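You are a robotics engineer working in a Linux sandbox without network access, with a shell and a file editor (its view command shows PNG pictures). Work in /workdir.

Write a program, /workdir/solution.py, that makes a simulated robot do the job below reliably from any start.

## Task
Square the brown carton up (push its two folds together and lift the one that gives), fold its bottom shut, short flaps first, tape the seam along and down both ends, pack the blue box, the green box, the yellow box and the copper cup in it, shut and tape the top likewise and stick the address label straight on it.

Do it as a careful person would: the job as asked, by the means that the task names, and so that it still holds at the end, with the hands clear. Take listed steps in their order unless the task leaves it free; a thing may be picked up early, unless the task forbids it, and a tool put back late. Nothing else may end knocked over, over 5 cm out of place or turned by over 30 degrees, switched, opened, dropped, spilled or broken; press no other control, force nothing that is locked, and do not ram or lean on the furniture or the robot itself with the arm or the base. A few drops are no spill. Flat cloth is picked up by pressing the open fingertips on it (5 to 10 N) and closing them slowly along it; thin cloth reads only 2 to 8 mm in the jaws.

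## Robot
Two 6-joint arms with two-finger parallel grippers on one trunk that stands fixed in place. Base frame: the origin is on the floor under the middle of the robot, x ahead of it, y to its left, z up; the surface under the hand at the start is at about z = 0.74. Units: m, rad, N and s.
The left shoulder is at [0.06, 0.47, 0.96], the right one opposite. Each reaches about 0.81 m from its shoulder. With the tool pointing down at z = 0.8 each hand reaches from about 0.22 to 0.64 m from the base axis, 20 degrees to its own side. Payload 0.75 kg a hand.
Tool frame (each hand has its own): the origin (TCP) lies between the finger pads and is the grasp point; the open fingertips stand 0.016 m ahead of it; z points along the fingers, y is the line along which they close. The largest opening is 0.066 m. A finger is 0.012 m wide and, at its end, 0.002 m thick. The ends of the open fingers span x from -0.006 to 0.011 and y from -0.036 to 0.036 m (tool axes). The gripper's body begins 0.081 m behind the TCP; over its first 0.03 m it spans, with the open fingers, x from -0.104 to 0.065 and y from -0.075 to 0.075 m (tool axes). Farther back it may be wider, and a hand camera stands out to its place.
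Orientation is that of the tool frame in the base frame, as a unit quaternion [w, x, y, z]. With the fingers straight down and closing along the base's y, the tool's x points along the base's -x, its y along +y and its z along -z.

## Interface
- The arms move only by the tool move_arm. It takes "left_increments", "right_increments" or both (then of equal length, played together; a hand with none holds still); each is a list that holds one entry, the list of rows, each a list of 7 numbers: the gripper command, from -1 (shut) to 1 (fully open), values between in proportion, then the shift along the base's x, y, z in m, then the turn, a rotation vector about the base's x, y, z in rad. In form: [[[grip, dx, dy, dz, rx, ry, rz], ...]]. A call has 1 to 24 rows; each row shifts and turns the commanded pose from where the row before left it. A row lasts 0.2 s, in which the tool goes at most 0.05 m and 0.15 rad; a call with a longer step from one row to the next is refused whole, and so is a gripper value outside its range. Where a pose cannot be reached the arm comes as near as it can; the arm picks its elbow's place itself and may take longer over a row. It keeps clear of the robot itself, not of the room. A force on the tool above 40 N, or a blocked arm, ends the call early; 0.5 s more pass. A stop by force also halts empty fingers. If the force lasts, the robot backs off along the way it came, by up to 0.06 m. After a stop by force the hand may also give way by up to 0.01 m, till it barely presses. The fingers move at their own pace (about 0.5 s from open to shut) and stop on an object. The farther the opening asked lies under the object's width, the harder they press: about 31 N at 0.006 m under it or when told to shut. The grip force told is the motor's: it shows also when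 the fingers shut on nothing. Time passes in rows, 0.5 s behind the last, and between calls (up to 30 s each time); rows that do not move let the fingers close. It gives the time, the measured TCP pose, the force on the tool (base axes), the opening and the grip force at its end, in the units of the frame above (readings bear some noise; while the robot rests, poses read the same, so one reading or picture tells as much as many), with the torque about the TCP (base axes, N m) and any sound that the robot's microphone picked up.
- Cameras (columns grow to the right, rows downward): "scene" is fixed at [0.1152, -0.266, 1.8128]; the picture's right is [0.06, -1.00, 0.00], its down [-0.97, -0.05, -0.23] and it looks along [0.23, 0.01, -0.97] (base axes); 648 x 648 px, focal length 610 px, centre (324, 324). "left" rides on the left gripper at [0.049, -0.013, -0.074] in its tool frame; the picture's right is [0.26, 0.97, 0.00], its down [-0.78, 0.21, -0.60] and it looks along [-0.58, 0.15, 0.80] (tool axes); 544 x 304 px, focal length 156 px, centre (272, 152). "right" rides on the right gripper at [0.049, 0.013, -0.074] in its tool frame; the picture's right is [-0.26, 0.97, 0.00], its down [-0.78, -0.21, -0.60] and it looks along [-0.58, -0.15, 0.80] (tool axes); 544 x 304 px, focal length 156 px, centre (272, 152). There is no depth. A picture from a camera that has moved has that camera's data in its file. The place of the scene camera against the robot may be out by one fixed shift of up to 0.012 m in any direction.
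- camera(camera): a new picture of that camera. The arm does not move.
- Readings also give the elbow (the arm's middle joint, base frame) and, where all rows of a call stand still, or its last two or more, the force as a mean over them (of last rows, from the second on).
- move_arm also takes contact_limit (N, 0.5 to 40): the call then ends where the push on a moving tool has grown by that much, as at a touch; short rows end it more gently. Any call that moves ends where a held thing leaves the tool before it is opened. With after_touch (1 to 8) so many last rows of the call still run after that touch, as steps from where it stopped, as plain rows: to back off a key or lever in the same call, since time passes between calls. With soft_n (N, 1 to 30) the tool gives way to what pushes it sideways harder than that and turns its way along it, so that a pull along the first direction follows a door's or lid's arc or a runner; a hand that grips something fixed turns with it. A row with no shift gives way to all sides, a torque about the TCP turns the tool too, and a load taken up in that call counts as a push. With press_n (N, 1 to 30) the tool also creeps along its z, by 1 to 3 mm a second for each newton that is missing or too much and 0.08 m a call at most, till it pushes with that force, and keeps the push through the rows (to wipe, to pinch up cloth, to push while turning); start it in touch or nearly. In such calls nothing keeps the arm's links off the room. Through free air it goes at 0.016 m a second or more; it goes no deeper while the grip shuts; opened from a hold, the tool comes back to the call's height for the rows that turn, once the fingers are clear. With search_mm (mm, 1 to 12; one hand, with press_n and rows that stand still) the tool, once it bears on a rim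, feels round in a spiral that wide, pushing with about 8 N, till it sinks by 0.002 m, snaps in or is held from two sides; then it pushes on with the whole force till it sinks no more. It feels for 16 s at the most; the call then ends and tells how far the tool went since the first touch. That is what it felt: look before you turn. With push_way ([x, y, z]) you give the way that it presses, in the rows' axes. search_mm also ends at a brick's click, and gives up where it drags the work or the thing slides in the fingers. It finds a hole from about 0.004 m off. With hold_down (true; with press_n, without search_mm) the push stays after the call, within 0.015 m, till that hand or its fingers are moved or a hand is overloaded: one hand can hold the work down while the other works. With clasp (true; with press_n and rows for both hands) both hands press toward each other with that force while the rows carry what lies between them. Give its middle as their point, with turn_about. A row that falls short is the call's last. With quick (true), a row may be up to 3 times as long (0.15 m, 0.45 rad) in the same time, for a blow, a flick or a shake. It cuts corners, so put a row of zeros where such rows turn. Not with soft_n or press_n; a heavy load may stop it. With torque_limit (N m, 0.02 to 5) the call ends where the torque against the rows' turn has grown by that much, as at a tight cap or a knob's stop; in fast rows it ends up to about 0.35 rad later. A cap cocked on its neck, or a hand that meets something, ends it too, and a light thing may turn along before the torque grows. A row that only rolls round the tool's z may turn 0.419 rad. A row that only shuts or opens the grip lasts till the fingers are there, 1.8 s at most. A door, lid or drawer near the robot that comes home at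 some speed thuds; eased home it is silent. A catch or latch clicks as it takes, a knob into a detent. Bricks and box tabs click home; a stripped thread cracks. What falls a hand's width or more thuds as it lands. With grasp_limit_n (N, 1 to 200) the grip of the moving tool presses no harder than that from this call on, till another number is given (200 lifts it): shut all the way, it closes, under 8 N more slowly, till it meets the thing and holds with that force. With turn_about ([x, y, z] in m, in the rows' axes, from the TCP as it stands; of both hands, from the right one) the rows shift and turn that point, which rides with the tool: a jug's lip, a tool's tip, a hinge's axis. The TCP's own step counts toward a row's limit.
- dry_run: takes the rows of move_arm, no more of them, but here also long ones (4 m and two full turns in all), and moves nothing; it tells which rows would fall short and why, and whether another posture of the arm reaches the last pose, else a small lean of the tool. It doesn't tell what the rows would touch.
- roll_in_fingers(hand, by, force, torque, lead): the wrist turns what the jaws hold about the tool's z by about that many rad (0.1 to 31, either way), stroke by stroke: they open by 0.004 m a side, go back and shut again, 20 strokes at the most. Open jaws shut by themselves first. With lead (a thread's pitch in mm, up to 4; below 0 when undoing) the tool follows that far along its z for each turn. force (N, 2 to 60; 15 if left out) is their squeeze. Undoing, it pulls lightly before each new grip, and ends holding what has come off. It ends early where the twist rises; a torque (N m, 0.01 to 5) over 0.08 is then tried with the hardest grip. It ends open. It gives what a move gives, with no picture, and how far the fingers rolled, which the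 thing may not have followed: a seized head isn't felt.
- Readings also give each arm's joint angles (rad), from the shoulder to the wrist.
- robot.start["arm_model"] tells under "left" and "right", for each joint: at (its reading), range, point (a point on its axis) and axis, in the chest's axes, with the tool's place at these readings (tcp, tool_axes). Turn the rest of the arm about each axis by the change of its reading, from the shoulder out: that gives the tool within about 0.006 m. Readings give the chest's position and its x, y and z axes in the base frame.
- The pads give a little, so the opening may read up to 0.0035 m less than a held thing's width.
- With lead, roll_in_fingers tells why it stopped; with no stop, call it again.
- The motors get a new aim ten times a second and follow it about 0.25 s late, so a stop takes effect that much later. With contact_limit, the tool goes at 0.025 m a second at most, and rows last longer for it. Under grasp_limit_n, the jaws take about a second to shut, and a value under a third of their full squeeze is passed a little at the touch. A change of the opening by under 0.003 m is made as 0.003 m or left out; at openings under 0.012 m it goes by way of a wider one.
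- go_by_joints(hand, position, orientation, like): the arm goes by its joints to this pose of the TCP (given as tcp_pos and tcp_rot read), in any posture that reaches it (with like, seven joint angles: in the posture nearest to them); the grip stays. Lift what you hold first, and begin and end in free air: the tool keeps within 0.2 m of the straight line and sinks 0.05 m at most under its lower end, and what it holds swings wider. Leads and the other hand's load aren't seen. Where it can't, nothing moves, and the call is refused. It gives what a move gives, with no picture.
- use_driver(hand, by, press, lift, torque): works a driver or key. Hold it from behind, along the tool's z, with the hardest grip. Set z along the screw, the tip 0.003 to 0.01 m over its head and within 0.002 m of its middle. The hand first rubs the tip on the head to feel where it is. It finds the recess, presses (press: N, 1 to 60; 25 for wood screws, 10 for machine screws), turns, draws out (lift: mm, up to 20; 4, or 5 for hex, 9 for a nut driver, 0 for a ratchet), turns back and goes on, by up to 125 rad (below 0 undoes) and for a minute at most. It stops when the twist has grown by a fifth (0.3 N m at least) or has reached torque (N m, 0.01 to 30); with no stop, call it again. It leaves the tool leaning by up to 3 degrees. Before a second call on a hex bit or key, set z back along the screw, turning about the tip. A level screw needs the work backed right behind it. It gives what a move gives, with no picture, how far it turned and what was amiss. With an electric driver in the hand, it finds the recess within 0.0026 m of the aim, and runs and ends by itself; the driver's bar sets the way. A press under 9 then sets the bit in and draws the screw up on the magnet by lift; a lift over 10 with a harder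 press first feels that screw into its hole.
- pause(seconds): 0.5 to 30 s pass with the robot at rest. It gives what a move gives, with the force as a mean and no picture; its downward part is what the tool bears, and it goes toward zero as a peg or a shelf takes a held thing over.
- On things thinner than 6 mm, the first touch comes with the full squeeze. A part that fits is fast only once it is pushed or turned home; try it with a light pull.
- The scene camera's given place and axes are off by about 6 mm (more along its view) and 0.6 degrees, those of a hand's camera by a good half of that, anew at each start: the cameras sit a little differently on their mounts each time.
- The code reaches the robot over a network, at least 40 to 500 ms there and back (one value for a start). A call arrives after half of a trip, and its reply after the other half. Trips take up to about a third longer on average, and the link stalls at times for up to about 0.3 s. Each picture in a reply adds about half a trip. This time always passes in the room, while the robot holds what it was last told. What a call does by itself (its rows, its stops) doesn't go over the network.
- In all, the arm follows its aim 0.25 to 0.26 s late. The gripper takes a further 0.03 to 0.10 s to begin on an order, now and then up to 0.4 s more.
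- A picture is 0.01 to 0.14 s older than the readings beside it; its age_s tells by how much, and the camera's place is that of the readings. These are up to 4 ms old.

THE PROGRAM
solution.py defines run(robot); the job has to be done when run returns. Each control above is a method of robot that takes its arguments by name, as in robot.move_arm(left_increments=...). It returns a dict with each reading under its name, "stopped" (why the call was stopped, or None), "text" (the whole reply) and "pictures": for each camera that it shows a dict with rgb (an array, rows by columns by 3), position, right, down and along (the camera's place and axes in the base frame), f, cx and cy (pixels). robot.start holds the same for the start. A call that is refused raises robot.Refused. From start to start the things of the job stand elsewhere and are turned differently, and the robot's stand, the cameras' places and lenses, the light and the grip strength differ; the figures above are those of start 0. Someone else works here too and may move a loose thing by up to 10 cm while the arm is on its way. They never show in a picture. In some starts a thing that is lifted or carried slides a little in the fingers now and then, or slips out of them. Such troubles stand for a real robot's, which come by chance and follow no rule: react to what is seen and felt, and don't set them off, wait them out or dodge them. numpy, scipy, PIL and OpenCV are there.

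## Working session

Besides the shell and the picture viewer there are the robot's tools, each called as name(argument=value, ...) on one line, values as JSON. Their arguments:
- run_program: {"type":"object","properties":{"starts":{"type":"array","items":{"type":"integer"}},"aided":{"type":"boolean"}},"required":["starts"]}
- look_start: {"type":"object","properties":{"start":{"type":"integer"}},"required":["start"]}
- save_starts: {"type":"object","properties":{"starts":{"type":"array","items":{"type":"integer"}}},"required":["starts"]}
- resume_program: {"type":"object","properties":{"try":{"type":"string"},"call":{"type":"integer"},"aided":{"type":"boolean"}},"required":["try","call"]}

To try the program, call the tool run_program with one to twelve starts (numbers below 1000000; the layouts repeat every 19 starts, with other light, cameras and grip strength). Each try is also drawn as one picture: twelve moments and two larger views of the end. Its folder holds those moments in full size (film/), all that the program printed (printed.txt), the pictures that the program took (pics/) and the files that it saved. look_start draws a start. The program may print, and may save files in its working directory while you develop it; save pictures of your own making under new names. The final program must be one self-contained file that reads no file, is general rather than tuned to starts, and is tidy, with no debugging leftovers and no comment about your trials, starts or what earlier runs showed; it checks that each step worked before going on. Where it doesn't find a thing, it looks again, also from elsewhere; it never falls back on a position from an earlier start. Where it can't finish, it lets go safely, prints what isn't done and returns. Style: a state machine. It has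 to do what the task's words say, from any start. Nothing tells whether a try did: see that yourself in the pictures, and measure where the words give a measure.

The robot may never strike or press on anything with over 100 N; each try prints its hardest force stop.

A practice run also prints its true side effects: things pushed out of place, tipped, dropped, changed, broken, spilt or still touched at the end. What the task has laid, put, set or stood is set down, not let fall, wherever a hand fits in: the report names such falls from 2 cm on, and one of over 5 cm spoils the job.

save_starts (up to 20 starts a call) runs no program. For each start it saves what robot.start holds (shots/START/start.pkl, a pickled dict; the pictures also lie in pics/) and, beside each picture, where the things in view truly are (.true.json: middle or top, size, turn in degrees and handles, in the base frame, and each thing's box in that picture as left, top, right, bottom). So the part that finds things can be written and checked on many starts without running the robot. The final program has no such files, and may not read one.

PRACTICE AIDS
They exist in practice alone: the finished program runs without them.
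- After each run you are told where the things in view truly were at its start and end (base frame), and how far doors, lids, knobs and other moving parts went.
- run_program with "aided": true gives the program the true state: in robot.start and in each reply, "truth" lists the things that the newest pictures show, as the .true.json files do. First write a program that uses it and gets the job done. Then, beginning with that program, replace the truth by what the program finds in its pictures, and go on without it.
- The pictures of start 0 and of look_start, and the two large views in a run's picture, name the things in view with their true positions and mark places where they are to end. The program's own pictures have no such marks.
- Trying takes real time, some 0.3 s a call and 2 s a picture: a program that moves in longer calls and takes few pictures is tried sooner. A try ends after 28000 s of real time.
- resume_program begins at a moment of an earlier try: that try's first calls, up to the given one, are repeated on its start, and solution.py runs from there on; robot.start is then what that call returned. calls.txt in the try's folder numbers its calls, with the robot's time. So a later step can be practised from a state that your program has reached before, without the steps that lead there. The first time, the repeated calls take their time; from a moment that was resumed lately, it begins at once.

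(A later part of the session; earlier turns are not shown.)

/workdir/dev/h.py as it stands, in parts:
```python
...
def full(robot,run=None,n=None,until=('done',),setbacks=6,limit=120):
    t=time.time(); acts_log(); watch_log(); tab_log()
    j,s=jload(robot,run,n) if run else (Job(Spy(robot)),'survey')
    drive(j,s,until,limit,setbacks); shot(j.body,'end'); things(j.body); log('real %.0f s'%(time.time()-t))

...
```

```bash
cd /workdir && cat src/62_flaps.py src/70_packing.py src/80_label.py; sleep 420; cat /tmp/v0.txt
```

```text
# ---------------------------------------------------------------- folding flaps

# The way of the shut fingertips round a short flap's hinge: inwards, upwards and their tilt. The card springs back
# by some 60 degrees, so the flap is bent that far into the carton.
SHORT_STROKE = [(-0.035, 0.11, 45), (-0.03, 0.04, 45), (-0.005, 0.048, 45), (0.02, 0.043, 45), (0.03, 0.02, 45),
                (0.031, 0.001, 43), (0.027, -0.014, 36), (0.023, -0.017, 30), (0.02, -0.02, 24), (0.0175, -0.023, 18),
                (0.024, -0.004, 28), (0.012, 0.045, 32), (-0.02, 0.11, 35)]
DEEPEST = 9
STRADDLE, HOLDING_DOWN = 0.053, 15
# Long flaps that lean in by more than this are shut by the left hand alone.
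CREASED = rad(46)


def plan_short_flaps(body, carton, solids):
    plan = {}
    for arm in body.arms:
        out, hinge = X * arm.sign, X * arm.sign * SHORT_HINGE[0] + Z * (SHORT_HINGE - LONG_HINGE)
        path = [carton.seam_frame @ tips_at(hinge - out * inwards + Z * up, leaning(-out, rad(tilt))) for inwards, up, tilt in SHORT_STROKE]
        plan[arm] = arm.choose([path], 0, solids, 0)
    return plan


def fold_short_flaps(bench, plan):
    """Both hands fold the two short flaps at once, so that the carton stays where it is."""
    body = bench.body
    for arm, choice in plan.items():
        body.reach(arm, choice, 0, bench.solids())
    bench.confirm(bench.carton)
    body.go({arm: choice.poses[1] for arm, choice in plan.items()}, fix=1, within=0.002)
    for i in range(2, len(SHORT_STROKE)):
        step = body.move if DEEPEST - 1 <= i <= DEEPEST + 1 else body.go
        step({arm: choice.poses[i] for arm, choice in plan.items()},
             pace=0.006 if i <= DEEPEST else 0.015, spin=0.04, fix=int(i != DEEPEST or not bench.carton.rigid), within=0.0015)
    bench.carton.set_flaps(bench.carton.short, SQUARE)


def far_tip_at(frame, point, R, opening):
    """The tool pose that has the open fingertip on the far side of the seam's frame at a point."""
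    return frame @ tips_at(point - R[:, 1] * np.sign(R[1, 1]) * opening / 2, R)


def long_stroke(side, along, angles):
    """The way of a fingertip round a long flap's hinge."""
    return [vec(along, side * (LONG_HINGE[1] - 0.05 * math.sin(angle) + 0.005 * math.cos(angle)),
                0.05 * math.cos(angle) + 0.003 * math.sin(angle)) for angle in rad(angles)]


def plan_long_flaps(body, carton, solids):
    """A flap is too stiff to be folded unless the other hand stops the carton. The left hand takes the far flap between
    its fingers; the right folds the near flap with one finger, so that the other ends beside the wall; then the left
    folds the far flap and ends astride the seam."""
    frame, tilts = carton.seam_frame, rad([38, 44, 50, 58])
    far = [vec(-0.055, HALF_WIDTH + 0.022, height) for height in (0.115, 0.026)] + [vec(-0.055, HALF_WIDTH + 0.002, 0.024)]
    far += long_stroke(1, -0.055, [15, 35, 55, 70, 80, 90])
    near = long_stroke(-1, -0.033, [-30, -10, 15, 35, 55, 70, 80, 90])
    near = [near[0] + Z * 0.075, *near, near[-1] + vec(0, -0.06, 0.06), near[-1] + vec(0, -0.06, 0.11)]
    far = [[far_tip_at(frame, tip, leaning(heading(rad(-18)), tilt), STRADDLE) for tip in far] for tilt in tilts]
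    near = [[far_tip_at(frame, tip, leaning(heading(rad(115)), tilt) @ turn(Z * rad(-60)), FULL_OPENING) for tip in near] for tilt in rad([30, 20])]
    return {body.left: body.left.choose(far, 0.4 * np.abs(tilts - tilts[1]), solids, STRADDLE),
            body.right: body.right.choose(near, 0, solids, FULL_OPENING)}


def fold_long_flaps(bench, plan):
    """Shut the long flaps and leave the left hand on them."""
    body, carton = bench.body, bench.carton
    left, right = body.arms
    far, near = plan[left].poses, plan[right].poses
    body.reach(left, plan[left], STRADDLE, bench.solids())
    if carton.least_bend > CREASED:
        body.go({left: moved(far[-1], Z * 0.06)}, fix=2, within=0.002)
        bench.confirm(carton)
        body.go({left: far[-1]}, pace=0.006, fix=2, within=0.002)
        body.press(left, -Z, HOLDING_DOWN, wait=8, hold_down=True)
    else:
        body.reach(right, plan[right], FULL_OPENING, bench.solids())
        bench.confirm(carton)
        for goals in zip(far[1:3], near[1:3]):
            body.go(dict(zip(body.arms, goals)), pace=0.012, fix=2, within=0.0015)
        for goals in [(far[2], T) for T in near[3:-2]] + [(T, near[-3]) for T in far[3:]]:
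            body.go(dict(zip(body.arms, goals)), pace=0.006, fix=2, within=0.002)
        body.press(left, -Z, HOLDING_DOWN, wait=8, hold_down=True)
        body.go({right: list(near[-2:])})
    carton.set_flaps(carton.long, rad(30))
    bench.park(right)
    bench.fit_flaps()
    if not carton.shut:
        raise Setback("a long flap has sprung up")
# ---------------------------------------------------------------- packing

FLOOR = TABLE + 0.0068
# The hand fits into the carton only leaning, and with its fingertips no lower than this over the floor.
PACKING_TILT, PACKING_HEIGHT, PACKING_ACROSS = rad(23), 0.037, 0.038
# Beside the carton there has to be room in which the right arm can take an item.
PACKING_LEFTMOST = -0.165
# Places along the carton: where an item goes down, how far it sweeps the one before it aside, and where it stays.
SLOTS = {"green box": (-0.03, -0.034, -0.034), "yellow box": (0.034, -0.04, 0.034),
         "blue box": (-0.018, 0.04, 0.036), "copper cup": (-0.022, -0.022, -0.022)}


def packing_grips(item):
    """Tool poses in the item's frame. A box is held by one end, so that the other can reach down to the floor."""
    point, pitch = vec(0, 0, item.half[2] - 0.009), 0.0
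    if not item.round:
        point = vec(item.half[0] * 0.62, 0, item.half[2] - 0.012)
        along, up = point[[0, 2]] + item.half[[0, 2]]
        pitch = math.asin(PACKING_HEIGHT / math.hypot(along, up)) - math.atan2(up, along)
    return np.array([planar(0, 0, azimuth, 0) @ tips_at(point, leaning(X, PACKING_TILT - pitch)) for azimuth in azimuths(item)])


def packing_frame(carton):
    """Frame on the carton's floor with x along the seam and y away from the right arm."""
    yaw = wrap(bearing(carton.T[:3, 0]) + rad(30), math.pi) - rad(30)
    return planar(*carton.T[:2, 3], yaw, FLOOR)


def plan_packing(arm, item, carton, solids):
    """How the item, held in a packing grip, is lowered into the carton, makes room there and comes to its place."""
    frame, (enter, sweep, rest) = packing_frame(carton), SLOTS[item.name]

    def tool(along, height):
        skew = np.clip(abs(along) - 0.022, 0, 0.018) * np.sign(along) * rad(16) / 0.018
        point = vec(along, PACKING_ACROSS - 0.25 * max(height - 0.06, 0), PACKING_HEIGHT + height)
        return frame @ tips_at(point, leaning(heading(math.pi / 2 - skew), PACKING_TILT))

    path = [tool(enter / 3, 0.165), tool(enter / 3, 0.045), tool(enter, 0.038), tool(enter, 0.009),
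            tool(sweep, 0.009), tool(rest, 0.007), tool(rest, 0), tool(rest / 2, 0.045), tool(0, 0.165)]
    return arm.choose([path], 0, solids, ways=(False,))


def packing_grip(arm, item, T, solids):
    """The grip in which the arm can take the item at the pose T to pack it, or None."""
    grips = packing_grips(item)
    choice = arm.choose(descents(T @ grips), 0, solids, open_for(item), ways=(False,))
    return grips[choice.index] if choice and choice.score > 0.5 else None


def is_packed(bench, view, item):
    """Whether the item is seen in the carton, or was put there and is not seen elsewhere."""
    frame = packing_frame(bench.carton)
    if not bench.locate(item, view):
        floor = view.project(apply(frame, np.stack(np.mgrid[-0.1:0.1:CELL, -0.065:0.065:CELL, 0.02:0.021], -1)[:, :, 0]))
        hue = sample(view.hsv[..., 0], floor)
        if (sample(view.mask(item.tint), floor) * (np.abs(hue - np.median(hue)) > 7)).sum() > 15:
            return True
    return (np.abs(apply(np.linalg.inv(frame), item.T[:3, 3])[:2]) < (HALF_LENGTH, HALF_WIDTH)).all()


def pack(bench, item):
    """Take one step towards having the item in the carton."""
    body, arm, carton, solids = bench.body, bench.body.right, bench.carton, bench.solids(item)
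    grip = packing_grip(arm, item, item.T, solids)
    if grip is None:
        handy = (T for T in free_places(bench, item, vec(0.34, -0.03, 0))
                 if all(packing_grip(arm, item, moved(T, Y * shift), solids) is not None for shift in (0.012, -0.005)))
        if not transfer(bench, item, handy):
            make_room(bench, item, [(planar(0.34, -0.03, 0), vec(0.08, 0.06, 0.05))])
        return
    choice = plan_packing(arm, item, carton, bench.solids(carton, item))
    take(bench, arm, item, grip, False)
    body.travel(arm, choice.joints[0], solids, gently=True)
    body.go({arm: choice.poses[0]}, fix=2, within=0.002)
    for T in choice.poses[1:6]:
        body.go({arm: T}, pace=0.008, fix=2, within=0.0015)
    set_down(body, arm, item, choice.poses[6])
    item.T = choice.poses[6] @ np.linalg.inv(grip)
    for T in choice.poses[7:]:
        body.go({arm: T}, pace=0.012, fix=1, within=0.002)
# ---------------------------------------------------------------- labelling

# The fingertips hold the label this far from its middle; it goes on the top this far from the seam, towards the front.
LABEL_HELD, LABEL_ASIDE = 0.044, 0.028
LABEL_OPENING, LETTING_GO = 0.03, 0.012
LABEL_DROOP = rad(14)


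def label_place(carton):
    """Where the label is to lie; its x points to the end that the left hand holds."""
    frame = carton.seam_frame
    return moved(frame @ pose(Z * CARD / 2, turn(Z * math.pi)), carton.T[:3, 1] * -LABEL_ASIDE)


def laying_path(place, grip):
    """The label's far end touches first; the hand comes down on an arc round it, lets go and draws back."""
    length = LABEL_HALF[0] + LABEL_HELD
    shifts = [Z * height - X * 0.55 * min(height, 0.06) ** 2 / length for height in (0.1, 0.06, 0.04, 0.02, 0.006)]
    return [place @ moved(grip, shift) for shift in shifts + [(0, 0, 0.01), (0.03, 0, 0.012), (0.06, 0, 0.06)]]


def plan_label(arm, feeder, carton, solids):
    """How the hand takes the label off the feeder by its end, and how it lays it on the carton."""
    grips, costs = [], []
    for tilt, skew, flip in itertools.product(rad([26, 33, 40]), rad([0, 15, -15, 30, -30]), (1, -1)):
        grips.append(tips_at(X * LABEL_HELD, turn(-Y * tilt) @ turn(Z * skew) @ axes(-X, y=flip * Z)))
        costs.append(tilt - rad(26) + 0.5 * abs(skew))
    shifts = (0.04, 0, 0.04), (0.035, 0, 0), (0, 0, 0), (0.02, 0, 0.03), (0.04, 0, 0.14)
    taking = np.array([[feeder.label @ moved(grip, shift) for shift in shifts] for grip in grips])
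    laying = np.array([laying_path(label_place(carton), grip) for grip in grips])
    costs = np.where(arm.hand_gap(laying, Solids(carton.boxes()), 0).min(1) > 0.002, costs, np.inf)
    plans = []
    for way in (False, True):
        scores = np.minimum(*(arm.rate(paths, solids, LABEL_OPENING, (way,))[0] for paths in (taking, laying))) - costs
        i = np.argmax(scores)
        plans.append([arm.choose(paths[i:i + 1], costs[i], solids, LABEL_OPENING, (way,)) for paths in (taking, laying)])
    return max(plans, key=least_score)


def plan_dab(arm, point, solids, opening):
    """How the fingertips come down on a point, side by side across the label."""
    paths, costs = [], []
    for way, tilt in itertools.product((0, math.pi), rad([0, 12, -12, 24, -24])):
        paths.append([point @ tips_at(Z * height, leaning(heading(way), tilt)) for height in (0.025, 0.006)])
        costs.append(abs(tilt))
    return arm.choose(paths, np.array(costs), solids, opening, ways=(False,))


def dab(body, arm, choice, **options):
    body.go({arm: choice.poses[1]}, pace=0.01, fix=2, within=0.002)
    body.press(arm, -Z, 8, wait=8, **options)


def take_label(bench, taking):
    body, arm = bench.body, bench.body.left
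    body.reach(arm, taking, LABEL_OPENING, bench.solids())
    for T in taking.poses[1:3]:
        body.go({arm: T}, pace=0.008, fix=3)
    body.grip(arm, 0)
    body.go({arm: list(taking.poses[3:])}, pace=0.008)
    arm.load = np.array([(0, 0, 0.06, 0.04)])


def watch_label(bench, grip):
    """The grip as the scene camera shows it: the label hangs from the fingers, and is thought of as bent level."""
    arm, label = bench.body.left, bench.label
    level = arm.pose @ np.linalg.inv(grip)
    label.T = swung(level, arm.tip, level[:3, 1] * -(math.acos(abs(grip[2, 1])) + LABEL_DROOP))
    view = bench.look()
    adjust([view], [label], [pose_knob(label, "T", pose(arm.tip, level[:3, :3]), (0.003, 0.004, 0.001, 0.02, 0.1, 0.15))])
    if view.agreement(label, [])[0] < 0.3:
        raise Setback("the label is not seen in the hand")
    normal = label.T[:3, 2]
    return np.linalg.inv(swung(label.T, arm.tip, unit(np.cross(normal, Z)) * math.acos(normal[2]))) @ arm.pose


def lay_label(bench, laying):
    """The left hand lays the label down, and the right holds it there while the left lets go."""
    body, place = bench.body, label_place(bench.carton)
    left, right = body.arms
    body.travel(left, laying.joints[0], bench.solids(), gently=True)
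    body.go({left: laying.poses[0]}, fix=2)
    path = laying_path(place, watch_label(bench, np.linalg.inv(place) @ moved(laying.poses[5], Z * -0.01)))
    left.load = NO_LOAD
    for T in path[:5]:
        body.go({left: T}, pace=0.006, fix=2)
    holding = plan_dab(right, place @ pose(X * -0.04), bench.solids(bench.carton) + left.boxes(), 0)
    if holding:
        body.reach(right, holding, 0, bench.solids())
        dab(body, right, holding, hold_down=True)
    left.opening = LETTING_GO
    body.go({left: [path[5], path[5], path[5], path[6]]}, pace=0.004)
    body.go({left: path[7]}, pace=0.01, fix=1, within=0.005)
    if holding:
        body.go({right: holding.poses[0]}, fix=1, within=0.005)


def press_label(bench):
    """Dab the label down all over; wiping would drag the carton along."""
    body, arm, carton = bench.body, bench.body.right, bench.carton
    on_carton = np.linalg.inv(carton.T) @ bench.label.T
    for i, (opening, along) in enumerate(itertools.product((0.016, 0.054), np.linspace(-0.047, 0.047, 6))):
        if i % 3 == 2:
            bench.glance()
        choice = plan_dab(arm, carton.T @ on_carton @ pose(X * along), bench.solids(carton), opening)
        if choice is None:
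            raise Setback("the label is out of reach")
        if np.abs(choice.joints[0] - arm.joints).max() > 0.5 or arm.opening != opening:
            body.reach(arm, choice, opening, bench.solids())
        body.go({arm: choice.poses[0]})
        dab(body, arm, choice)
        body.go({arm: choice.poses[0]})



















                                                          ^^^^^^
                                                          ^^^^^^
                                                          ^^^^^^
                                                          ^^^^^^
                                                          ^^^^^^
                                                          ^^^^^^
                                                          ^^^^^^
                                                          ^^^^^^
                                                          ^^^^^^
                                                          ^^^^^^
                                                          ^^^^^^
                                                          ^^^^^^
                                                          ^^^^^^
                                                          ^^^^^^
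                                                          ^^^^^^
                                                          ^^^^^^
                                                          ^^^^^^
                                                          ^^^^^^
                                                          ^^^^^^
0 FAIL (ly)(lg)sWpSpLT 24s 12 check_tape:   return depths[0] + 0.002 * np.count_nonzero(np.cumsum(~shows) < 3)
TypeError: ufunc 'invert' not supported for the input types, and the inputs could not be safely coerced to any supported types according to the casting rule ''safe''
TypeError: ufunc 'invert' not supported for the input types, and the inputs could not be safely coerced to any supported types according to the casting rule ''safe''
TypeError: ufunc 'invert' not supported for the input types, and the inputs could not be safely coerced to any supported types according to the casting rule ''safe''
TypeError: ufunc 'invert' not supported for the input types, and the inputs could not be safely coerced to any supported types according to the casting rule ''safe''
TypeError: ufunc 'invert' not supported for the input types, and the inputs could not be safely coerced to any supported types according to the casting rule ''safe''
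TypeError: ufunc 'invert' not supported for the input types, and the inputs could not be safely coerced to any supported types according to the casting rule ''safe''
TypeError: ufunc 'invert' not supported for the input types, and the inputs could not be safely coerced to any supported types according to the casting rule ''safe''
TypeError: ufunc 'invert' not supported for the input types, and the inputs could not be safely coerced to any supported types according to the casting rule ''safe''
TypeError: ufunc 'invert' not supported for the input types, and the inputs could not be safely coerced to any supported types according to the casting rule ''safe''
TypeError: ufunc 'invert' not supported for the input types, and the inputs could not be safely coerced to any supported types according to the casting rule ''safe''
TypeError: ufunc 'invert' not supported for the input types, and the inputs could not be safely coerced to any supported types according to the casting rule ''safe''
TypeError: ufunc 'invert' not supported for the input types, and the inputs could not be safely coerced to any supported types according to the casting rule ''safe''
TypeError: ufunc 'invert' not supported for the input types, and the inputs could not be safely coerced to any supported types according to the casting rule ''safe''
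TypeError: ufunc 'invert' not supported for the input types, and the inputs could not be safely coerced to any supported types according to the casting rule ''safe''
TypeError: ufunc 'invert' not supported for the input types, and the inputs could not be safely coerced to any supported types according to the casting rule ''safe''
TypeError: ufunc 'invert' not supported for the input types, and the inputs could not be safely coerced to any supported types according to the casting rule ''safe''
TypeError: ufunc 'invert' not supported for the input types, and the inputs could not be safely coerced to any supported types according to the casting rule ''safe''
TypeError: ufunc 'invert' not supported for the input types, and the inputs could not be safely coerced to any supported types according to the casting rule ''safe''
TypeError: ufunc 'invert' not supported for the input types, and the inputs could not be safely coerced to any supported types according to the casting rule ''safe''
1 FAIL (lb)(lg)WpSpLT 24s 11 check_tape:   return depths[0] + 0.002 * np.count_nonzero(np.cumsum(~shows) < 3)
2 FAIL (lb)(lg)WpSpLT 28s 11 check_tape:   return depths[0] + 0.002 * np.count_nonzero(np.cumsum(~shows) < 3)
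3 FAIL (lb)(lg)sWpSpLT 27s 12 check_tape:   return depths[0] + 0.002 * np.count_nonzero(np.cumsum(~shows) < 3)
4 FAIL (lg)(lc)(rb)(lb)sWpSpLT 30s 14 check_tape:   return depths[0] + 0.002 * np.count_nonzero(np.cumsum(~shows) < 3)
5 FAIL (lg)sWpSpLT 23s 11 check_tape:   return depths[0] + 0.002 * np.count_nonzero(np.cumsum(~shows) < 3)
6 FAIL (ly)(lg)sWpSpLT 19s 12 check_tape:   return depths[0] + 0.002 * np.count_nonzero(np.cumsum(~shows) < 3)
7 FAIL s(rb)(lb)WppSpLT 37s 13 check_tape:   return depths[0] + 0.002 * np.count_nonzero(np.cumsum(~shows) < 3)
8 FAIL (lg)(lb)(ly)WpSpLT 27s 12 check_tape:   return depths[0] + 0.002 * np.count_nonzero(np.cumsum(~shows) < 3)
9 FAIL (lb)sWpSpLT 19s 11 check_tape:   return depths[0] + 0.002 * np.count_nonzero(np.cumsum(~shows) < 3)
10 FAIL (lg)(ly)(lb)WpSpLT 24s 12 check_tape:   return depths[0] + 0.002 * np.count_nonzero(np.cumsum(~shows) < 3)
11 FAIL (ly)(lb)sWpSpLT 25s 12 check_tape:   return depths[0] + 0.002 * np.count_nonzero(np.cumsum(~shows) < 3)
12 FAIL (lg)(ry)(lb)(ly)sWpSpLT 29s 14 check_tape:   return depths[0] + 0.002 * np.count_nonzero(np.cumsum(~shows) < 3)
13 FAIL (lc)(lb)(lg)sWpSpLT 32s 13 check_tape:   return depths[0] + 0.002 * np.count_nonzero(np.cumsum(~shows) < 3)
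14 FAIL (ly)(lg)(lb)WpSpLT 30s 12 check_tape:   return depths[0] + 0.002 * np.count_nonzero(np.cumsum(~shows) < 3)
15 FAIL (lc)(lb)sWpSpLT 24s 12 check_tape:   return depths[0] + 0.002 * np.count_nonzero(np.cumsum(~shows) < 3)
16 FAIL (lc)(ly)s(rb)(lb)sWpSpLT 44s 15 check_tape:   return depths[0] + 0.002 * np.count_nonzero(np.cumsum(~shows) < 3)
17 FAIL (lc)(rb)(lb)sWpSpLT 27s 13 check_tape:   return depths[0] + 0.002 * np.count_nonzero(np.cumsum(~shows) < 3)
18 FAIL (lb)(lg)sWpSpLT 28s 12 check_tape:   return depths[0] + 0.002 * np.count_nonzero(np.cumsum(~shows) < 3)
```

```bash
cd /workdir && grep -n "tape_shows" dev/virtual.py; sed -i 's/J.tape_shows=lambda view,carton,line:np.ones(len(line))/J.tape_shows=lambda view,carton,line:np.ones(len(line),bool)/' dev/virtual.py; grep -n "tape_shows" dev/virtual.py; cat tools/sm
```

```text
31:J.seam_is_taped=lambda *a:True; J.tape_shows=lambda *a:np.ones(26); J.watch_label=lambda b,g:g; J.is_packed=lambda b,v,i:i.T[2,3]>TABLE+i.half[2]+.003
31:J.seam_is_taped=lambda *a:True; J.tape_shows=lambda *a:np.ones(26); J.watch_label=lambda b,g:g; J.is_packed=lambda b,v,i:i.T[2,3]>TABLE+i.half[2]+.003
#!/bin/bash
# summary of the last N runs
for d in $(ls -d /workdir/runs/*|tail -${1:-1}); do echo "== $(basename $d)"; awk '/^[0-9]+ [a-z_]+$/{s=$2; if(s!=p)printf "%s:%s ",s,$1; p=s} /SETBACK|Error|recover failed|END|real |  ! |refused/{print "\n" substr($0,1,170); p=""} /heard.*(thud|crack|tear|clatter)/{print "\n" substr($0,1,90)}' $d/log.txt | grep -v '^$'; done
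```

```bash
cd /workdir && sed -i 's/np.ones(26);/np.ones(26,bool);/' dev/virtual.py; (tools/vall 0 0 1 2 3 4 5 6 7 8 9 10 11 12 13 14 15 16 17 18 > /tmp/v0.txt 2>&1 &) ; cat > solution.py <<'EOF'
import sys; sys.path.insert(0,'/workdir/dev')
from h import *
def run(robot):
    full(robot)
EOF
sleep 570; cat /tmp/v0.txt
```

```text
(no output)
```

```bash
sleep 560; cat /tmp/v0.txt | cut -c1-200
```

```text
(no output)
```

```bash
while pgrep -f virtual.py >/dev/null; do sleep 5; done; cat /tmp/v0.txt | cut -c1-200
```

```text
0 OK (ly)(lg)sWpSpLT(lb)Cp(lg)(rg)(ly)(ry)(lb)(rb)(rc)pSpLTA 106s
1 OK (lb)(lg)WpSpLT(ly)(lc)Cp(lg)(rg)(ly)(ry)(lb)(rb)(lc)(rc)pSpLTA 121s
2 OK (lb)(lg)WpSpLT(lc)(lg)(ly)Cp(lg)(rg)(ly)(ry)(lb)(rb)(lc)(rc)pSpLTA 186s
3 OK (lb)(lg)sWpSpLT(ly)(lc)Cp(lg)(rg)(ly)(ry)(lb)(rb)(rc)pSpLTA 144s
4 OK (lg)(lc)(rb)(lb)sWpSpLT(lb)Cp(lg)(rg)(ly)(ry)(lb)(rb)(lc)(rc)pSpLTA 124s
5 OK (lg)sWpSpLT(lc)Cp(lg)(rg)(ly)(ry)(lb)(rb)(lc)(rc)pSpLTA 92s
6 OK (ly)(lg)sWpSpLTCp(lg)(rg)(ly)(ry)(lb)(rb)(lc)(rc)pSpLTA 77s
7 OK s(rb)(lb)WppSpLT(lc)(ly)Cp(lg)(rg)(ly)(ry)(lb)(rb)(lc)(rc)pSpLTA 146s
8 OK (lg)(lb)(ly)WpSpLT(lc)Cp(lg)(rg)(ly)(ry)(lb)(rb)(lc)(rc)pSpLTA 116s
9 OK (lb)sWpSpLT(lc)(lg)Cp(lg)(rg)(ly)(ry)(lb)(rb)(lc)(rc)pSpLTA 134s
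10 OK (lg)(ly)(lb)WpSpLT(lc)(ly)Cp(lg)(rg)(ly)(ry)(lb)(rb)(lc)(rc)pSpLTA 151s
11 OK (ly)(lb)sWpSpLTCp(lg)(rg)(ly)(ry)(lb)(rb)(lc)(rc)pSpLTA 104s
12 OK (lg)(ry)(lb)(ly)sWpSpLT(lc)Cp(lg)(rg)(ly)(ry)(lb)(rb)(lc)(rc)pSpLTA 104s
13 OK (lc)(lb)(lg)sWpSpLT(ly)Cp(lg)(rg)(ly)(ry)(lb)(rb)(lc)(rc)pSpLTA 112s
14 OK (ly)(lg)(lb)WpSpLT(lg)Cp(lg)(rg)(ly)(ry)(lb)(rb)(lc)(rc)pSpLTA 105s
15 OK (lc)(lb)sWpSpLT(ly)Cp(lg)(rg)(ly)(ry)(lb)(rb)(lc)(rc)pSpLTA 94s
16 OK (lc)(ly)s(rb)(lb)sWpSpLTCp(lg)(rg)(ly)(ry)(lb)(rb)(lc)(rc)pSpLTA 109s
17 OK (lc)(rb)(lb)sWpSpLT(lg)(ly)Cp(lg)(rg)(ly)(ry)(lb)(rb)(lc)(rc)pSpLTA 108s
18 OK (lb)(lg)sWpSpLT(lc)Cp(lg)(rg)(ly)(ry)(lb)(rb)(lc)(rc)pSpLTA 91s
```

run_program(starts=[39,40,42,44,45,46,50,54], aided=true)

```text
start 39: the program ran to its end; ended at 391 s after 264 calls; force stops 0; side effects: spares carton front bottom is still touched; picture: runs/124_start39/film.png
truly, at the start (base frame, m): brown carton middle [0.391, -0.143, 0.742], turned -94.0 degrees; blue box middle [0.536, 0.044, 0.756], turned 167.0 degrees; brown carton inside top [0.346, -0.14, 0.818], turned -94.0 degrees; green box middle [0.357, 0.03, 0.754], turned -36.0 degrees; yellow box middle [0.37, 0.273, 0.752], turned 140.0 degrees; copper cup middle [0.389, 0.16, 0.761], turned -117.0 degrees; address label middle [0.531, 0.205, 0.815], turned -77.0 degrees; brown carton left bottom flap middle [0.309, -0.102, 0.748], turned to 0.0 degrees (shut 90.0, open 0.0); brown carton left wall middle [0.393, -0.108, 0.748], turned to 2.0 degrees (shut 90.0, open 0.0); brown carton front bottom flap middle [0.302, -0.137, 0.742], turned to 0.0 degrees (shut 90.0, open 0.0); brown carton left top flap middle [0.478, -0.115, 0.748], turned to 0.0 degrees (shut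 90.0, open 0.0); brown carton front top flap middle [0.479, -0.15, 0.742], turned to 0.0 degrees (shut 90.0, open 0.0); brown carton back bottom flap middle [0.291, -0.286, 0.751], turned to 0.0 degrees (shut 90.0, open 0.0); brown carton back wall middle [0.38, -0.293, 0.751], turned to 178.0 degrees (shut 90.0, open 0.0); brown carton back top flap middle [0.468, -0.3, 0.751], turned to 0.0 degrees (shut 90.0, open 0.0); label feeder middle [0.556, 0.211, 0.777], turned -77.0 degrees
truly, at the end (base frame, m): brown carton middle [0.297, -0.617, 0.789], turned -132.0 degrees; blue box middle [0.31, 0.351, 0.756], turned 30.0 degrees; brown carton inside top [0.289, -0.61, 0.877], turned -132.0 degrees; green box middle [0.427, 0.352, 0.754], turned -90.0 degrees; yellow box middle [0.37, 0.273, 0.752], turned 140.0 degrees; copper cup middle [0.389, 0.16, 0.761], turned -117.0 degrees; address label middle [0.531, 0.205, 0.815], turned -77.0 degrees; brown carton back bottom flap middle [0.271, -0.615, 0.964], turned to 0.0 degrees (shut 90.0, open 0.0); brown carton right bottom flap middle [0.181, -0.674, 0.892], turned to -0.0 degrees (shut 90.0, open 0.0); brown carton back wall middle [0.331, -0.669, 0.929], turned to 95.9 degrees (shut 90.0, open 0.0); brown carton left bottom flap middle [0.331, -0.508, 0.893], turned to -0.0 degrees (shut 90.0, open 0.0); brown carton front bottom flap middle [0.236, -0.563, 0.825], turned to 1.4 degrees (shut 90.0, open 0.0); brown carton right wall middle [0.239, -0.726, 0.859], turned to 84.1 degrees (shut 90.0, open 0.0); brown carton left wall middle [0.389, -0.561, 0.859], turned to 84.1 degrees (shut 90.0, open 0.0); brown carton back top flap middle [0.392, -0.724, 0.894], turned to 0.0 degrees (shut 90.0, open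 0.0); brown carton left top flap middle [0.447, -0.613, 0.826], turned to 0.9 degrees (shut 90.0, open 0.0)
truly, parts that move: brown carton left bottom flap turns from 90 (shut) to 0 (open) degrees: 0 at the start, 0 to 0 on the way, -0 at the end; brown carton left wall turns from 90 (shut) to 0 (open) degrees: 2 at the start, 2 to 135.1 on the way, 84.1 at the end; brown carton front bottom flap turns from 90 (shut) to 0 (open) degrees: 0 at the start, 0 to 1.5 on the way, 1.4 at the end; brown carton left top flap turns from 90 (shut) to 0 (open) degrees: 0 at the start, 0 to 1 on the way, 0.9 at the end; brown carton front top flap turns from 90 (shut) to 0 (open) degrees: 0 at the start, 0 to 2.4 on the way, 2.4 at the end; brown carton back bottom flap turns from 90 (shut) to 0 (open) degrees: 0 at the start, 0 to 0 on the way, 0 at the end; brown carton back wall turns from 90 (shut) to 0 (open) degrees: 178 at the start, 45 to 178 on the way, 95.9 at the end; brown carton back top flap turns from 90 (shut) to 0 (open) degrees: 0 at the start, 0 to 0 on the way, 0 at the end

start 40: the program ran to its end; ended at 3333 s after 2449 calls; force stops 2, the hardest at 40 N; side effects: none; picture: runs/124_start40/film.png
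truly, at the start (base frame, m): brown carton middle [0.42, -0.125, 0.742], turned -90.0 degrees; blue box middle [0.539, 0.047, 0.756], turned -13.0 degrees; brown carton inside top [0.375, -0.125, 0.818], turned -90.0 degrees; green box middle [0.354, 0.036, 0.754], turned -15.0 degrees; yellow box middle [0.414, 0.164, 0.752], turned -107.0 degrees; copper cup middle [0.351, 0.262, 0.761], turned -135.0 degrees; address label middle [0.52, 0.185, 0.815], turned -90.0 degrees; brown carton left bottom flap middle [0.335, -0.09, 0.748], turned to 0.0 degrees (shut 90.0, open 0.0); brown carton front bottom flap middle [0.331, -0.125, 0.742], turned to 0.0 degrees (shut 90.0, open 0.0); brown carton left wall middle [0.42, -0.09, 0.748], turned to 2.0 degrees (shut 90.0, open 0.0); brown carton back bottom flap middle [0.331, -0.275, 0.751], turned to 0.0 degrees (shut 90.0, open 0.0); brown carton back wall middle [0.42, -0.275, 0.751], turned to 178.0 degrees (shut 90.0, open 0.0); brown carton left top flap middle [0.505, -0.09, 0.748], turned to 0.0 degrees (shut 90.0, open 0.0); brown carton front top flap middle [0.509, -0.125, 0.742], turned to 0.0 degrees (shut 90.0, open 0.0); label feeder middle [0.546, 0.185, 0.777], turned -90.0 degrees; brown carton back top flap middle [0.509, -0.275, 0.751], turned to 0.0 degrees (shut 90.0, open 0.0)
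truly, at the end (base frame, m): brown carton middle [0.432, -0.036, 0.742], turned -94.0 degrees; blue box middle [0.311, 0.352, 0.756], turned -151.0 degrees; brown carton inside top [0.388, -0.033, 0.818], turned -94.0 degrees; green box middle [0.432, 0.303, 0.754], turned -60.0 degrees; yellow box middle [0.505, 0.35, 0.752], turned -58.0 degrees; copper cup middle [0.336, 0.255, 0.761], turned -134.0 degrees; address label middle [0.52, 0.185, 0.815], turned -90.0 degrees; brown carton back wall middle [0.422, -0.186, 0.757], turned to 175.5 degrees (shut 90.0, open 0.0); brown carton back bottom flap middle [0.334, -0.18, 0.757], turned to 0.0 degrees (shut 90.0, open 0.0); brown carton front bottom flap middle [0.344, -0.03, 0.742], turned to 0.4 degrees (shut 90.0, open 0.0); brown carton left wall middle [0.435, -0.001, 0.751], turned to 4.5 degrees (shut 90.0, open 0.0); brown carton left bottom flap middle [0.35, 0.005, 0.752], turned to -0.0 degrees (shut 90.0, open 0.0); brown carton back top flap middle [0.511, -0.192, 0.757], turned to 0.0 degrees (shut 90.0, open 0.0); brown carton front top flap middle [0.521, -0.042, 0.742], turned to 0.0 degrees (shut 90.0, open 0.0); brown carton left top flap middle [0.519, -0.007, 0.751], turned to 0.0 degrees (shut 90.0, open 0.0); label feeder middle [0.546, 0.185, 0.777], turned -90.0 degrees
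truly, parts that move: brown carton left bottom flap turns from 90 (shut) to 0 (open) degrees: 0 at the start, 0 to 0 on the way, -0 at the end; brown carton front bottom flap turns from 90 (shut) to 0 (open) degrees: 0 at the start, 0 to 1.2 on the way, 0.4 at the end; brown carton left wall turns from 90 (shut) to 0 (open) degrees: 2 at the start, 2 to 87.1 on the way, 4.5 at the end; brown carton back bottom flap turns from 90 (shut) to 0 (open) degrees: 0 at the start, 0 to 0 on the way, 0 at the end; brown carton back wall turns from 90 (shut) to 0 (open) degrees: 178 at the start, 92.9 to 178 on the way, 175.5 at the end; brown carton left top flap turns from 90 (shut) to 0 (open) degrees: 0 at the start, 0 to 0 on the way, 0 at the end; brown carton front top flap turns from 90 (shut) to 0 (open) degrees: 0 at the start, 0 to 0.1 on the way, 0 at the end; brown carton back top flap turns from 90 (shut) to 0 (open) degrees: 0 at the start, 0 to 0 on the way, 0 at the end

start 42: the program ran to its end; ended at 875 s after 500 calls; force stops 2, the hardest at 43 N; side effects: none; picture: runs/124_start42/film.png
truly, at the start (base frame, m): brown carton middle [0.329, -0.165, 0.742], turned -85.0 degrees; blue box middle [0.546, -0.085, 0.756], turned -82.0 degrees; brown carton inside top [0.285, -0.169, 0.818], turned -85.0 degrees; green box middle [0.438, 0.057, 0.754], turned 76.0 degrees; yellow box middle [0.325, 0.272, 0.752], turned 68.0 degrees; copper cup middle [0.283, 0.028, 0.761], turned -85.0 degrees; address label middle [0.563, 0.154, 0.815], turned -69.0 degrees; brown carton back top flap middle [0.43, -0.307, 0.751], turned to 0.0 degrees (shut 90.0, open 0.0); brown carton back wall middle [0.342, -0.315, 0.751], turned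 to 178.0 degrees (shut 90.0, open 0.0); red tape gun middle [0.419, -0.48, 0.769], turned 0.0 degrees; brown carton front top flap middle [0.418, -0.158, 0.742], turned to 0.0 degrees (shut 90.0, open 0.0); brown carton back bottom flap middle [0.253, -0.322, 0.751], turned to 0.0 degrees (shut 90.0, open 0.0); brown carton left top flap middle [0.411, -0.123, 0.748], turned to 0.0 degrees (shut 90.0, open 0.0); brown carton left wall middle [0.326, -0.13, 0.748], turned to 2.0 degrees (shut 90.0, open 0.0); label feeder middle [0.587, 0.163, 0.777], turned -69.0 degrees; brown carton front bottom flap middle [0.241, -0.173, 0.742], turned to 0.0 degrees (shut 90.0, open 0.0)
truly, at the end (base frame, m): brown carton middle [0.365, -0.059, 0.742], turned -87.0 degrees; blue box middle [0.269, 0.351, 0.756], turned -120.0 degrees; brown carton inside top [0.321, -0.061, 0.818], turned -87.0 degrees; green box middle [0.413, 0.276, 0.754], turned 91.0 degrees; yellow box middle [0.325, 0.272, 0.752], turned 68.0 degrees; copper cup middle [0.508, 0.273, 0.761], turned -102.0 degrees; address label middle [0.563, 0.154, 0.815], turned -69.0 degrees
truly, parts that move: brown carton back top flap turns from 90 (shut) to 0 (open) degrees: 0 at the start, 0 to 0 on the way, 0 at the end; brown carton back wall turns from 90 (shut) to 0 (open) degrees: 178 at the start, 45 to 178 on the way, 86.9 at the end; brown carton front top flap turns from 90 (shut) to 0 (open) degrees: 0 at the start, 0 to 0.2 on the way, 0.2 at the end; brown carton back bottom flap turns from 90 (shut) to 0 (open) degrees: 0 at the start, 0 to 0 on the way, 0 at the end; brown carton left top flap turns from 90 (shut) to 0 (open) degrees: 0 at the start, 0 to 0.1 on the way, 0.1 at the end;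 brown carton left wall turns from 90 (shut) to 0 (open) degrees: 2 at the start, 2 to 135 on the way, 93.1 at the end; brown carton front bottom flap turns from 90 (shut) to 0 (open) degrees: 0 at the start, 0 to 0.8 on the way, 0.7 at the end; brown carton left bottom flap turns from 90 (shut) to 0 (open) degrees: 0 at the start, 0 to 0.1 on the way, 0.1 at the end

start 44: the program ran to its end; ended at 834 s after 611 calls; force stops 2, the hardest at 45 N; side effects: none; picture: runs/124_start44/film.png
truly, at the start (base frame, m): blue box middle [0.508, 0.161, 0.756], turned -2.0 degrees; brown carton inside top [0.359, -0.08, 0.818], turned -85.0 degrees; green box middle [0.279, 0.096, 0.754], turned -139.0 degrees; yellow box middle [0.394, 0.172, 0.752], turned 152.0 degrees; copper cup middle [0.222, 0.193, 0.761], turned -90.0 degrees; address label middle [0.4, 0.306, 0.815], turned -93.0 degrees; brown carton left bottom flap middle [0.316, -0.048, 0.748], turned to 0.0 degrees (shut 90.0, open 0.0); brown carton front bottom flap middle [0.315, -0.084, 0.742], turned to 0.0 degrees (shut 90.0, open 0.0); brown carton left wall middle [0.401, -0.041, 0.748], turned to 2.0 degrees (shut 90.0, open 0.0); brown carton back bottom flap middle [0.328, -0.233, 0.751], turned to 0.0 degrees (shut 90.0, open 0.0); brown carton back wall middle [0.416, -0.225, 0.751], turned to 178.0 degrees (shut 90.0, open 0.0); brown carton left top flap middle [0.486, -0.034, 0.748], turned to 0.0 degrees (shut 90.0, open 0.0); brown carton front top flap middle [0.492, -0.069, 0.742], turned to 0.0 degrees (shut 90.0, open 0.0); brown carton back top flap middle [0.505, -0.218, 0.751], turned to 0.0 degrees (shut 90.0, open 0.0); label feeder middle [0.426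, 0.305, 0.777], turned -93.0 degrees; red tape gun middle [0.375, -0.423, 0.769], turned 1.0 degrees
truly, at the end (base frame, m): brown carton middle [0.338, -0.626, 0.835], turned -101.0 degrees; blue box middle [0.313, 0.16, 0.756], turned 60.0 degrees; green box middle [0.56, 0.274, 0.754], turned 179.0 degrees; yellow box middle [0.293, 0.279, 0.752], turned 0.0 degrees; copper cup middle [0.222, 0.193, 0.761], turned -90.0 degrees; address label middle [0.4, 0.306, 0.815], turned -93.0 degrees; brown carton right bottom flap middle [0.257, -0.6, 0.965], turned to 0.1 degrees (shut 90.0, open 0.0); brown carton right wall middle [0.34, -0.617, 0.965], turned to 94.6 degrees (shut 90.0, open 0.0); brown carton back bottom flap middle [0.277, -0.475, 0.906], turned to 0.1 degrees (shut 90.0, open 0.0); brown carton right top flap middle [0.423, -0.633, 0.965], turned to 0.1 degrees (shut 90.0, open 0.0); brown carton back wall middle [0.365, -0.492, 0.906], turned to 85.4 degrees (shut 90.0, open 0.0); brown carton front bottom flap middle [0.251, -0.608, 0.835], turned to 0.8 degrees (shut 90.0, open 0.0); brown carton back top flap middle [0.452, -0.509, 0.906], turned to 0.1 degrees (shut 90.0, open 0.0); brown carton left bottom flap middle [0.279, -0.485, 0.776], turned to 0.7 degrees (shut 90.0, open 0.0); brown carton front top flap middle [0.426, -0.642, 0.835], turned to 1.1 degrees (shut 90.0, open 0.0); brown carton left wall middle [0.363, -0.501, 0.775], turned to 94.6 degrees (shut 90.0, open 0.0)
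truly, parts that move: brown carton left bottom flap turns from 90 (shut) to 0 (open) degrees: 0 at the start, -0.1 to 0.7 on the way, 0.7 at the end; brown carton front bottom flap turns from 90 (shut) to 0 (open) degrees: 0 at the start, 0 to 1 on the way, 0.8 at the end; brown carton left wall turns from 90 (shut) to 0 (open) degrees: 2 at the start, 2 to 135.1 on the way, 94.6 at the end; brown carton back bottom flap turns from 90 (shut) to 0 (open) degrees: 0 at the start, 0 to 0.1 on the way, 0.1 at the end; brown carton back wall turns from 90 (shut) to 0 (open) degrees: 178 at the start, 45 to 178 on the way, 85.4 at the end; brown carton left top flap turns from 90 (shut) to 0 (open) degrees: 0 at the start, 0 to 0 on the way, 0 at the end; brown carton front top flap turns from 90 (shut) to 0 (open) degrees: 0 at the start, 0 to 1.6 on the way, 1.1 at the end; brown carton back top flap turns from 90 (shut) to 0 (open) degrees: 0 at the start, 0 to 0.1 on the way, 0.1 at the end

start 45: the program ran to its end; ended at 275 s after 124 calls; force stops 0; side effects: none; picture: runs/124_start45/film.png
truly, at the start (base frame, m): brown carton middle [0.379, -0.188, 0.742], turned -98.0 degrees; blue box middle [0.615, -0.047, 0.756], turned -94.0 degrees; brown carton inside top [0.334, -0.181, 0.818], turned -98.0 degrees; green box middle [0.524, 0.226, 0.754], turned 71.0 degrees; yellow box middle [0.277, 0.112, 0.752], turned -110.0 degrees; copper cup middle [0.335, 0.193, 0.761], turned 165.0 degrees; address label middle [0.414, 0.024, 0.815], turned -56.0 degrees; label feeder middle [0.435, 0.039, 0.777], turned -56.0 degrees; brown carton back wall middle [0.357, -0.336, 0.751], turned to 178.0 degrees (shut 90.0, open 0.0);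 brown carton back bottom flap middle [0.269, -0.324, 0.751], turned to 0.0 degrees (shut 90.0, open 0.0); brown carton back top flap middle [0.445, -0.349, 0.751], turned to 0.0 degrees (shut 90.0, open 0.0); brown carton left wall middle [0.384, -0.153, 0.748], turned to 2.0 degrees (shut 90.0, open 0.0); brown carton front bottom flap middle [0.291, -0.175, 0.742], turned to 0.0 degrees (shut 90.0, open 0.0); brown carton front top flap middle [0.466, -0.201, 0.742], turned to 0.0 degrees (shut 90.0, open 0.0); brown carton left bottom flap middle [0.3, -0.141, 0.748], turned to 0.0 degrees (shut 90.0, open 0.0); brown carton left top flap middle [0.468, -0.165, 0.748], turned to 0.0 degrees (shut 90.0, open 0.0)
truly, at the end (base frame, m): brown carton middle [0.379, -0.188, 0.742], turned -98.0 degrees; blue box middle [0.615, -0.047, 0.756], turned -94.0 degrees; brown carton inside top [0.334, -0.181, 0.818], turned -98.0 degrees; green box middle [0.524, 0.226, 0.754], turned 71.0 degrees; yellow box middle [0.277, 0.112, 0.752], turned -110.0 degrees; copper cup middle [0.335, 0.193, 0.761], turned 165.0 degrees; address label middle [0.414, 0.024, 0.815], turned -56.0 degrees; red tape gun middle [0.445, -0.553, 0.769], turned -18.0 degrees; brown carton back bottom flap middle [0.269, -0.324, 0.751], turned to 0.0 degrees (shut 90.0, open 0.0)
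truly, parts that move: brown carton back wall turns from 90 (shut) to 0 (open) degrees: 178 at the start, 178 to 178 on the way, 178 at the end; brown carton back bottom flap turns from 90 (shut) to 0 (open) degrees: 0 at the start, 0 to 0 on the way, 0 at the end; brown carton back top flap turns from 90 (shut) to 0 (open) degrees: 0 at the start, 0 to 0 on the way, 0 at the end; brown carton left wall turns from 90 (shut) to 0 (open) degrees: 2 at the start, 2 to 2 on the way, 2 at the end; brown carton front bottom flap turns from 90 (shut) to 0 (open) degrees: 0 at the start, 0 to 0 on the way, 0 at the end; brown carton front top flap turns from 90 (shut) to 0 (open) degrees: 0 at the start, 0 to 0 on the way, 0 at the end; brown carton left bottom flap turns from 90 (shut) to 0 (open) degrees: 0 at the start, 0 to 0 on the way, 0 at the end; brown carton left top flap turns from 90 (shut) to 0 (open) degrees: 0 at the start, 0 to 0 on the way, 0 at the end

start 46: the program ran to its end; ended at 1153 s after 787 calls; force stops 5, the hardest at 41 N; side effects: none; picture: runs/124_start46/film.png
truly, at the start (base frame, m): brown carton middle [0.37, -0.125, 0.742], turned -90.0 degrees; blue box middle [0.53, 0.05, 0.756], turned -163.0 degrees; brown carton inside top [0.325, -0.125, 0.818], turned -90.0 degrees; green box middle [0.344, 0.05, 0.754], turned -70.0 degrees; yellow box middle [0.251, 0.037, 0.752], turned 107.0 degrees; copper cup middle [0.315, 0.197, 0.761], turned -57.0 degrees; address label middle [0.47, 0.185, 0.815], turned -90.0 degrees; brown carton back wall middle [0.37, -0.275, 0.751], turned to 178.0 degrees (shut 90.0, open 0.0); brown carton back top flap middle [0.459, -0.275, 0.751], turned to 0.0 degrees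 (shut 90.0, open 0.0); brown carton left wall middle [0.37, -0.09, 0.748], turned to 2.0 degrees (shut 90.0, open 0.0); brown carton back bottom flap middle [0.281, -0.275, 0.751], turned to 0.0 degrees (shut 90.0, open 0.0); brown carton front top flap middle [0.459, -0.125, 0.742], turned to 0.0 degrees (shut 90.0, open 0.0); brown carton front bottom flap middle [0.281, -0.125, 0.742], turned to 0.0 degrees (shut 90.0, open 0.0); brown carton left top flap middle [0.455, -0.09, 0.748], turned to 0.0 degrees (shut 90.0, open 0.0); brown carton left bottom flap middle [0.285, -0.09, 0.748], turned to 0.0 degrees (shut 90.0, open 0.0); label feeder middle [0.496, 0.185, 0.777], turned -90.0 degrees
truly, at the end (base frame, m): blue box middle [0.437, 0.351, 0.756], turned -55.0 degrees; brown carton inside top [0.407, -0.044, 0.818], turned -141.0 degrees; green box middle [0.342, 0.304, 0.754], turned -179.0 degrees; yellow box middle [0.533, 0.348, 0.752], turned 122.0 degrees; copper cup middle [0.315, 0.197, 0.761], turned -57.0 degrees; address label middle [0.468, 0.188, 0.815], turned -92.0 degrees; red tape gun middle [0.398, -0.511, 0.769], turned 2.0 degrees
truly, parts that move: brown carton back wall turns from 90 (shut) to 0 (open) degrees: 178 at the start, 88.7 to 178 on the way, 175.4 at the end; brown carton back top flap turns from 90 (shut) to 0 (open) degrees: 0 at the start, 0 to 0.5 on the way, 0.5 at the end; brown carton left wall turns from 90 (shut) to 0 (open) degrees: 2 at the start, 2 to 91.3 on the way, 4.6 at the end; brown carton back bottom flap turns from 90 (shut) to 0 (open) degrees: 0 at the start, 0 to 0 on the way, 0 at the end; brown carton front top flap turns from 90 (shut) to 0 (open) degrees: 0 at the start, 0 to 0.3 on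 the way, 0.3 at the end; brown carton front bottom flap turns from 90 (shut) to 0 (open) degrees: 0 at the start, 0 to 1.7 on the way, 0.4 at the end; brown carton left top flap turns from 90 (shut) to 0 (open) degrees: 0 at the start, 0 to 0.1 on the way, 0.1 at the end; brown carton left bottom flap turns from 90 (shut) to 0 (open) degrees: 0 at the start, 0 to 0.1 on the way, -0 at the end

start 50: the program ran to its end; ended at 1148 s after 721 calls; force stops 2, the hardest at 45 N; side effects: none; picture: runs/124_start50/film.png
truly, at the start (base frame, m): brown carton middle [0.324, -0.21, 0.742], turned -83.0 degrees; blue box middle [0.406, -0.032, 0.756], turned -15.0 degrees; brown carton inside top [0.28, -0.216, 0.818], turned -83.0 degrees; green box middle [0.276, -0.026, 0.754], turned 15.0 degrees; yellow box middle [0.541, -0.006, 0.752], turned -147.0 degrees; copper cup middle [0.266, 0.07, 0.761], turned -95.0 degrees; address label middle [0.438, 0.145, 0.815], turned -76.0 degrees; brown carton back top flap middle [0.432, -0.347, 0.751], turned to 0.0 degrees (shut 90.0, open 0.0); label feeder middle [0.464, 0.152, 0.777], turned -76.0 degrees; brown carton back wall middle [0.344, -0.359, 0.751], turned to 178.0 degrees (shut 90.0, open 0.0); red tape gun middle [0.401, -0.55, 0.769], turned 24.0 degrees; brown carton front top flap middle [0.412, -0.198, 0.742], turned to 0.0 degrees (shut 90.0, open 0.0); brown carton back bottom flap middle [0.256, -0.37, 0.751], turned to 0.0 degrees (shut 90.0, open 0.0); brown carton left top flap middle [0.404, -0.164, 0.748], turned to 0.0 degrees (shut 90.0, open 0.0); brown carton left wall middle [0.319, -0.175, 0.748], turned to 2.0 degrees (shut 90.0, open 0.0); leaflet middle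 [0.722, -0.165, 0.873], turned -85.0 degrees
truly, at the end (base frame, m): brown carton middle [0.383, -0.253, 0.742], turned 126.0 degrees; blue box middle [0.265, 0.348, 0.756], turned -120.0 degrees; brown carton inside top [0.419, -0.226, 0.818], turned 126.0 degrees; green box middle [0.432, 0.299, 0.754], turned 90.0 degrees; yellow box middle [0.316, 0.158, 0.752], turned -120.0 degrees; copper cup middle [0.338, 0.274, 0.761], turned -105.0 degrees; address label middle [0.438, 0.145, 0.815], turned -76.0 degrees; red tape gun middle [0.401, -0.55, 0.769], turned 24.0 degrees
truly, parts that move: brown carton back top flap turns from 90 (shut) to 0 (open) degrees: 0 at the start, 0 to 0.5 on the way, 0.4 at the end; brown carton back wall turns from 90 (shut) to 0 (open) degrees: 178 at the start, 96.7 to 178 on the way, 177.3 at the end; brown carton front top flap turns from 90 (shut) to 0 (open) degrees: 0 at the start, 0 to 1 on the way, 0.5 at the end; brown carton back bottom flap turns from 90 (shut) to 0 (open) degrees: 0 at the start, 0 to 0.1 on the way, 0.1 at the end; brown carton left top flap turns from 90 (shut) to 0 (open) degrees: 0 at the start, -0.2 to 0 on the way, -0.2 at the end; brown carton left wall turns from 90 (shut) to 0 (open) degrees: 2 at the start, 2 to 83.3 on the way, 2.7 at the end; brown carton front bottom flap turns from 90 (shut) to 0 (open) degrees: 0 at the start, 0 to 1.3 on the way, 0.3 at the end; brown carton right bottom flap turns from 90 (shut) to 0 (open) degrees: -0 at the start, -0.2 to 0.7 on the way, 0.3 at the end

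start 54: the program ran to its end; ended at 544 s after 367 calls; force stops 0; side effects: spares gauge on the floor; spares gauge was dropped, not set down; picture: runs/124_start54/film.png
truly, at the start (base frame, m): blue box middle [0.597, -0.031, 0.756], turned -68.0 degrees; brown carton inside top [0.491, -0.229, 0.818], turned -99.0 degrees; green box middle [0.387, 0.153, 0.754], turned 134.0 degrees; yellow box middle [0.431, -0.036, 0.752], turned -155.0 degrees; copper cup middle [0.341, 0.011, 0.761], turned -29.0 degrees; address label middle [0.577, 0.134, 0.815], turned -88.0 degrees; red gasket middle [0.475, 0.8, 0.745], turned -90.0 degrees; brown carton back bottom flap middle [0.425, -0.371, 0.751], turned to 0.0 degrees (shut 90.0, open 0.0); brown carton front bottom flap middle [0.448, -0.222, 0.742], turned to 0.0 degrees (shut 90.0, open 0.0); brown carton back wall middle [0.513, -0.384, 0.751], turned to 178.0 degrees (shut 90.0, open 0.0); brown carton left bottom flap middle [0.457, -0.188, 0.748], turned to 0.0 degrees (shut 90.0, open 0.0); sight glass middle [0.475, 0.93, 0.775], turned -90.0 degrees; brown carton left wall middle [0.541, -0.201, 0.748], turned to 2.0 degrees (shut 90.0, open 0.0); brown carton back top flap middle [0.601, -0.397, 0.751], turned to 0.0 degrees (shut 90.0, open 0.0); brown carton front top flap middle [0.623, -0.249, 0.742], turned to 0.0 degrees (shut 90.0, open 0.0); brown carton left top flap middle [0.625, -0.213, 0.748], turned to 0.0 degrees (shut 90.0, open 0.0)
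truly, at the end (base frame, m): blue box middle [0.564, 0.388, 0.016], turned 144.0 degrees; green box middle [0.387, 0.153, 0.754], turned 134.0 degrees; yellow box middle [0.428, 0.28, 0.752], turned 179.0 degrees; copper cup middle [0.336, 0.28, 0.761], turned -35.0 degrees; address label middle [0.577, 0.134, 0.815], turned -88.0 degrees
truly, parts that move: brown carton back bottom flap turns from 90 (shut) to 0 (open) degrees: 0 at the start, 0 to 0 on the way, 0 at the end; brown carton front bottom flap turns from 90 (shut) to 0 (open) degrees: 0 at the start, 0 to 1.4 on the way, 1.4 at the end; brown carton back wall turns from 90 (shut) to 0 (open) degrees: 178 at the start, 45 to 178 on the way, 93.3 at the end; brown carton left bottom flap turns from 90 (shut) to 0 (open) degrees: 0 at the start, 0 to 1.3 on the way, 1.3 at the end; brown carton left wall turns from 90 (shut) to 0 (open) degrees: 2 at the start, 2 to 135.1 on the way, 86.7 at the end; brown carton back top flap turns from 90 (shut) to 0 (open) degrees: 0 at the start, 0 to 0 on the way, 0 at the end; brown carton front top flap turns from 90 (shut) to 0 (open) degrees: 0 at the start, 0 to 1.7 on the way, 1 at the end; brown carton left top flap turns from 90 (shut) to 0 (open) degrees: 0 at the start, 0 to 0.1 on the way, 0.1 at the end
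```

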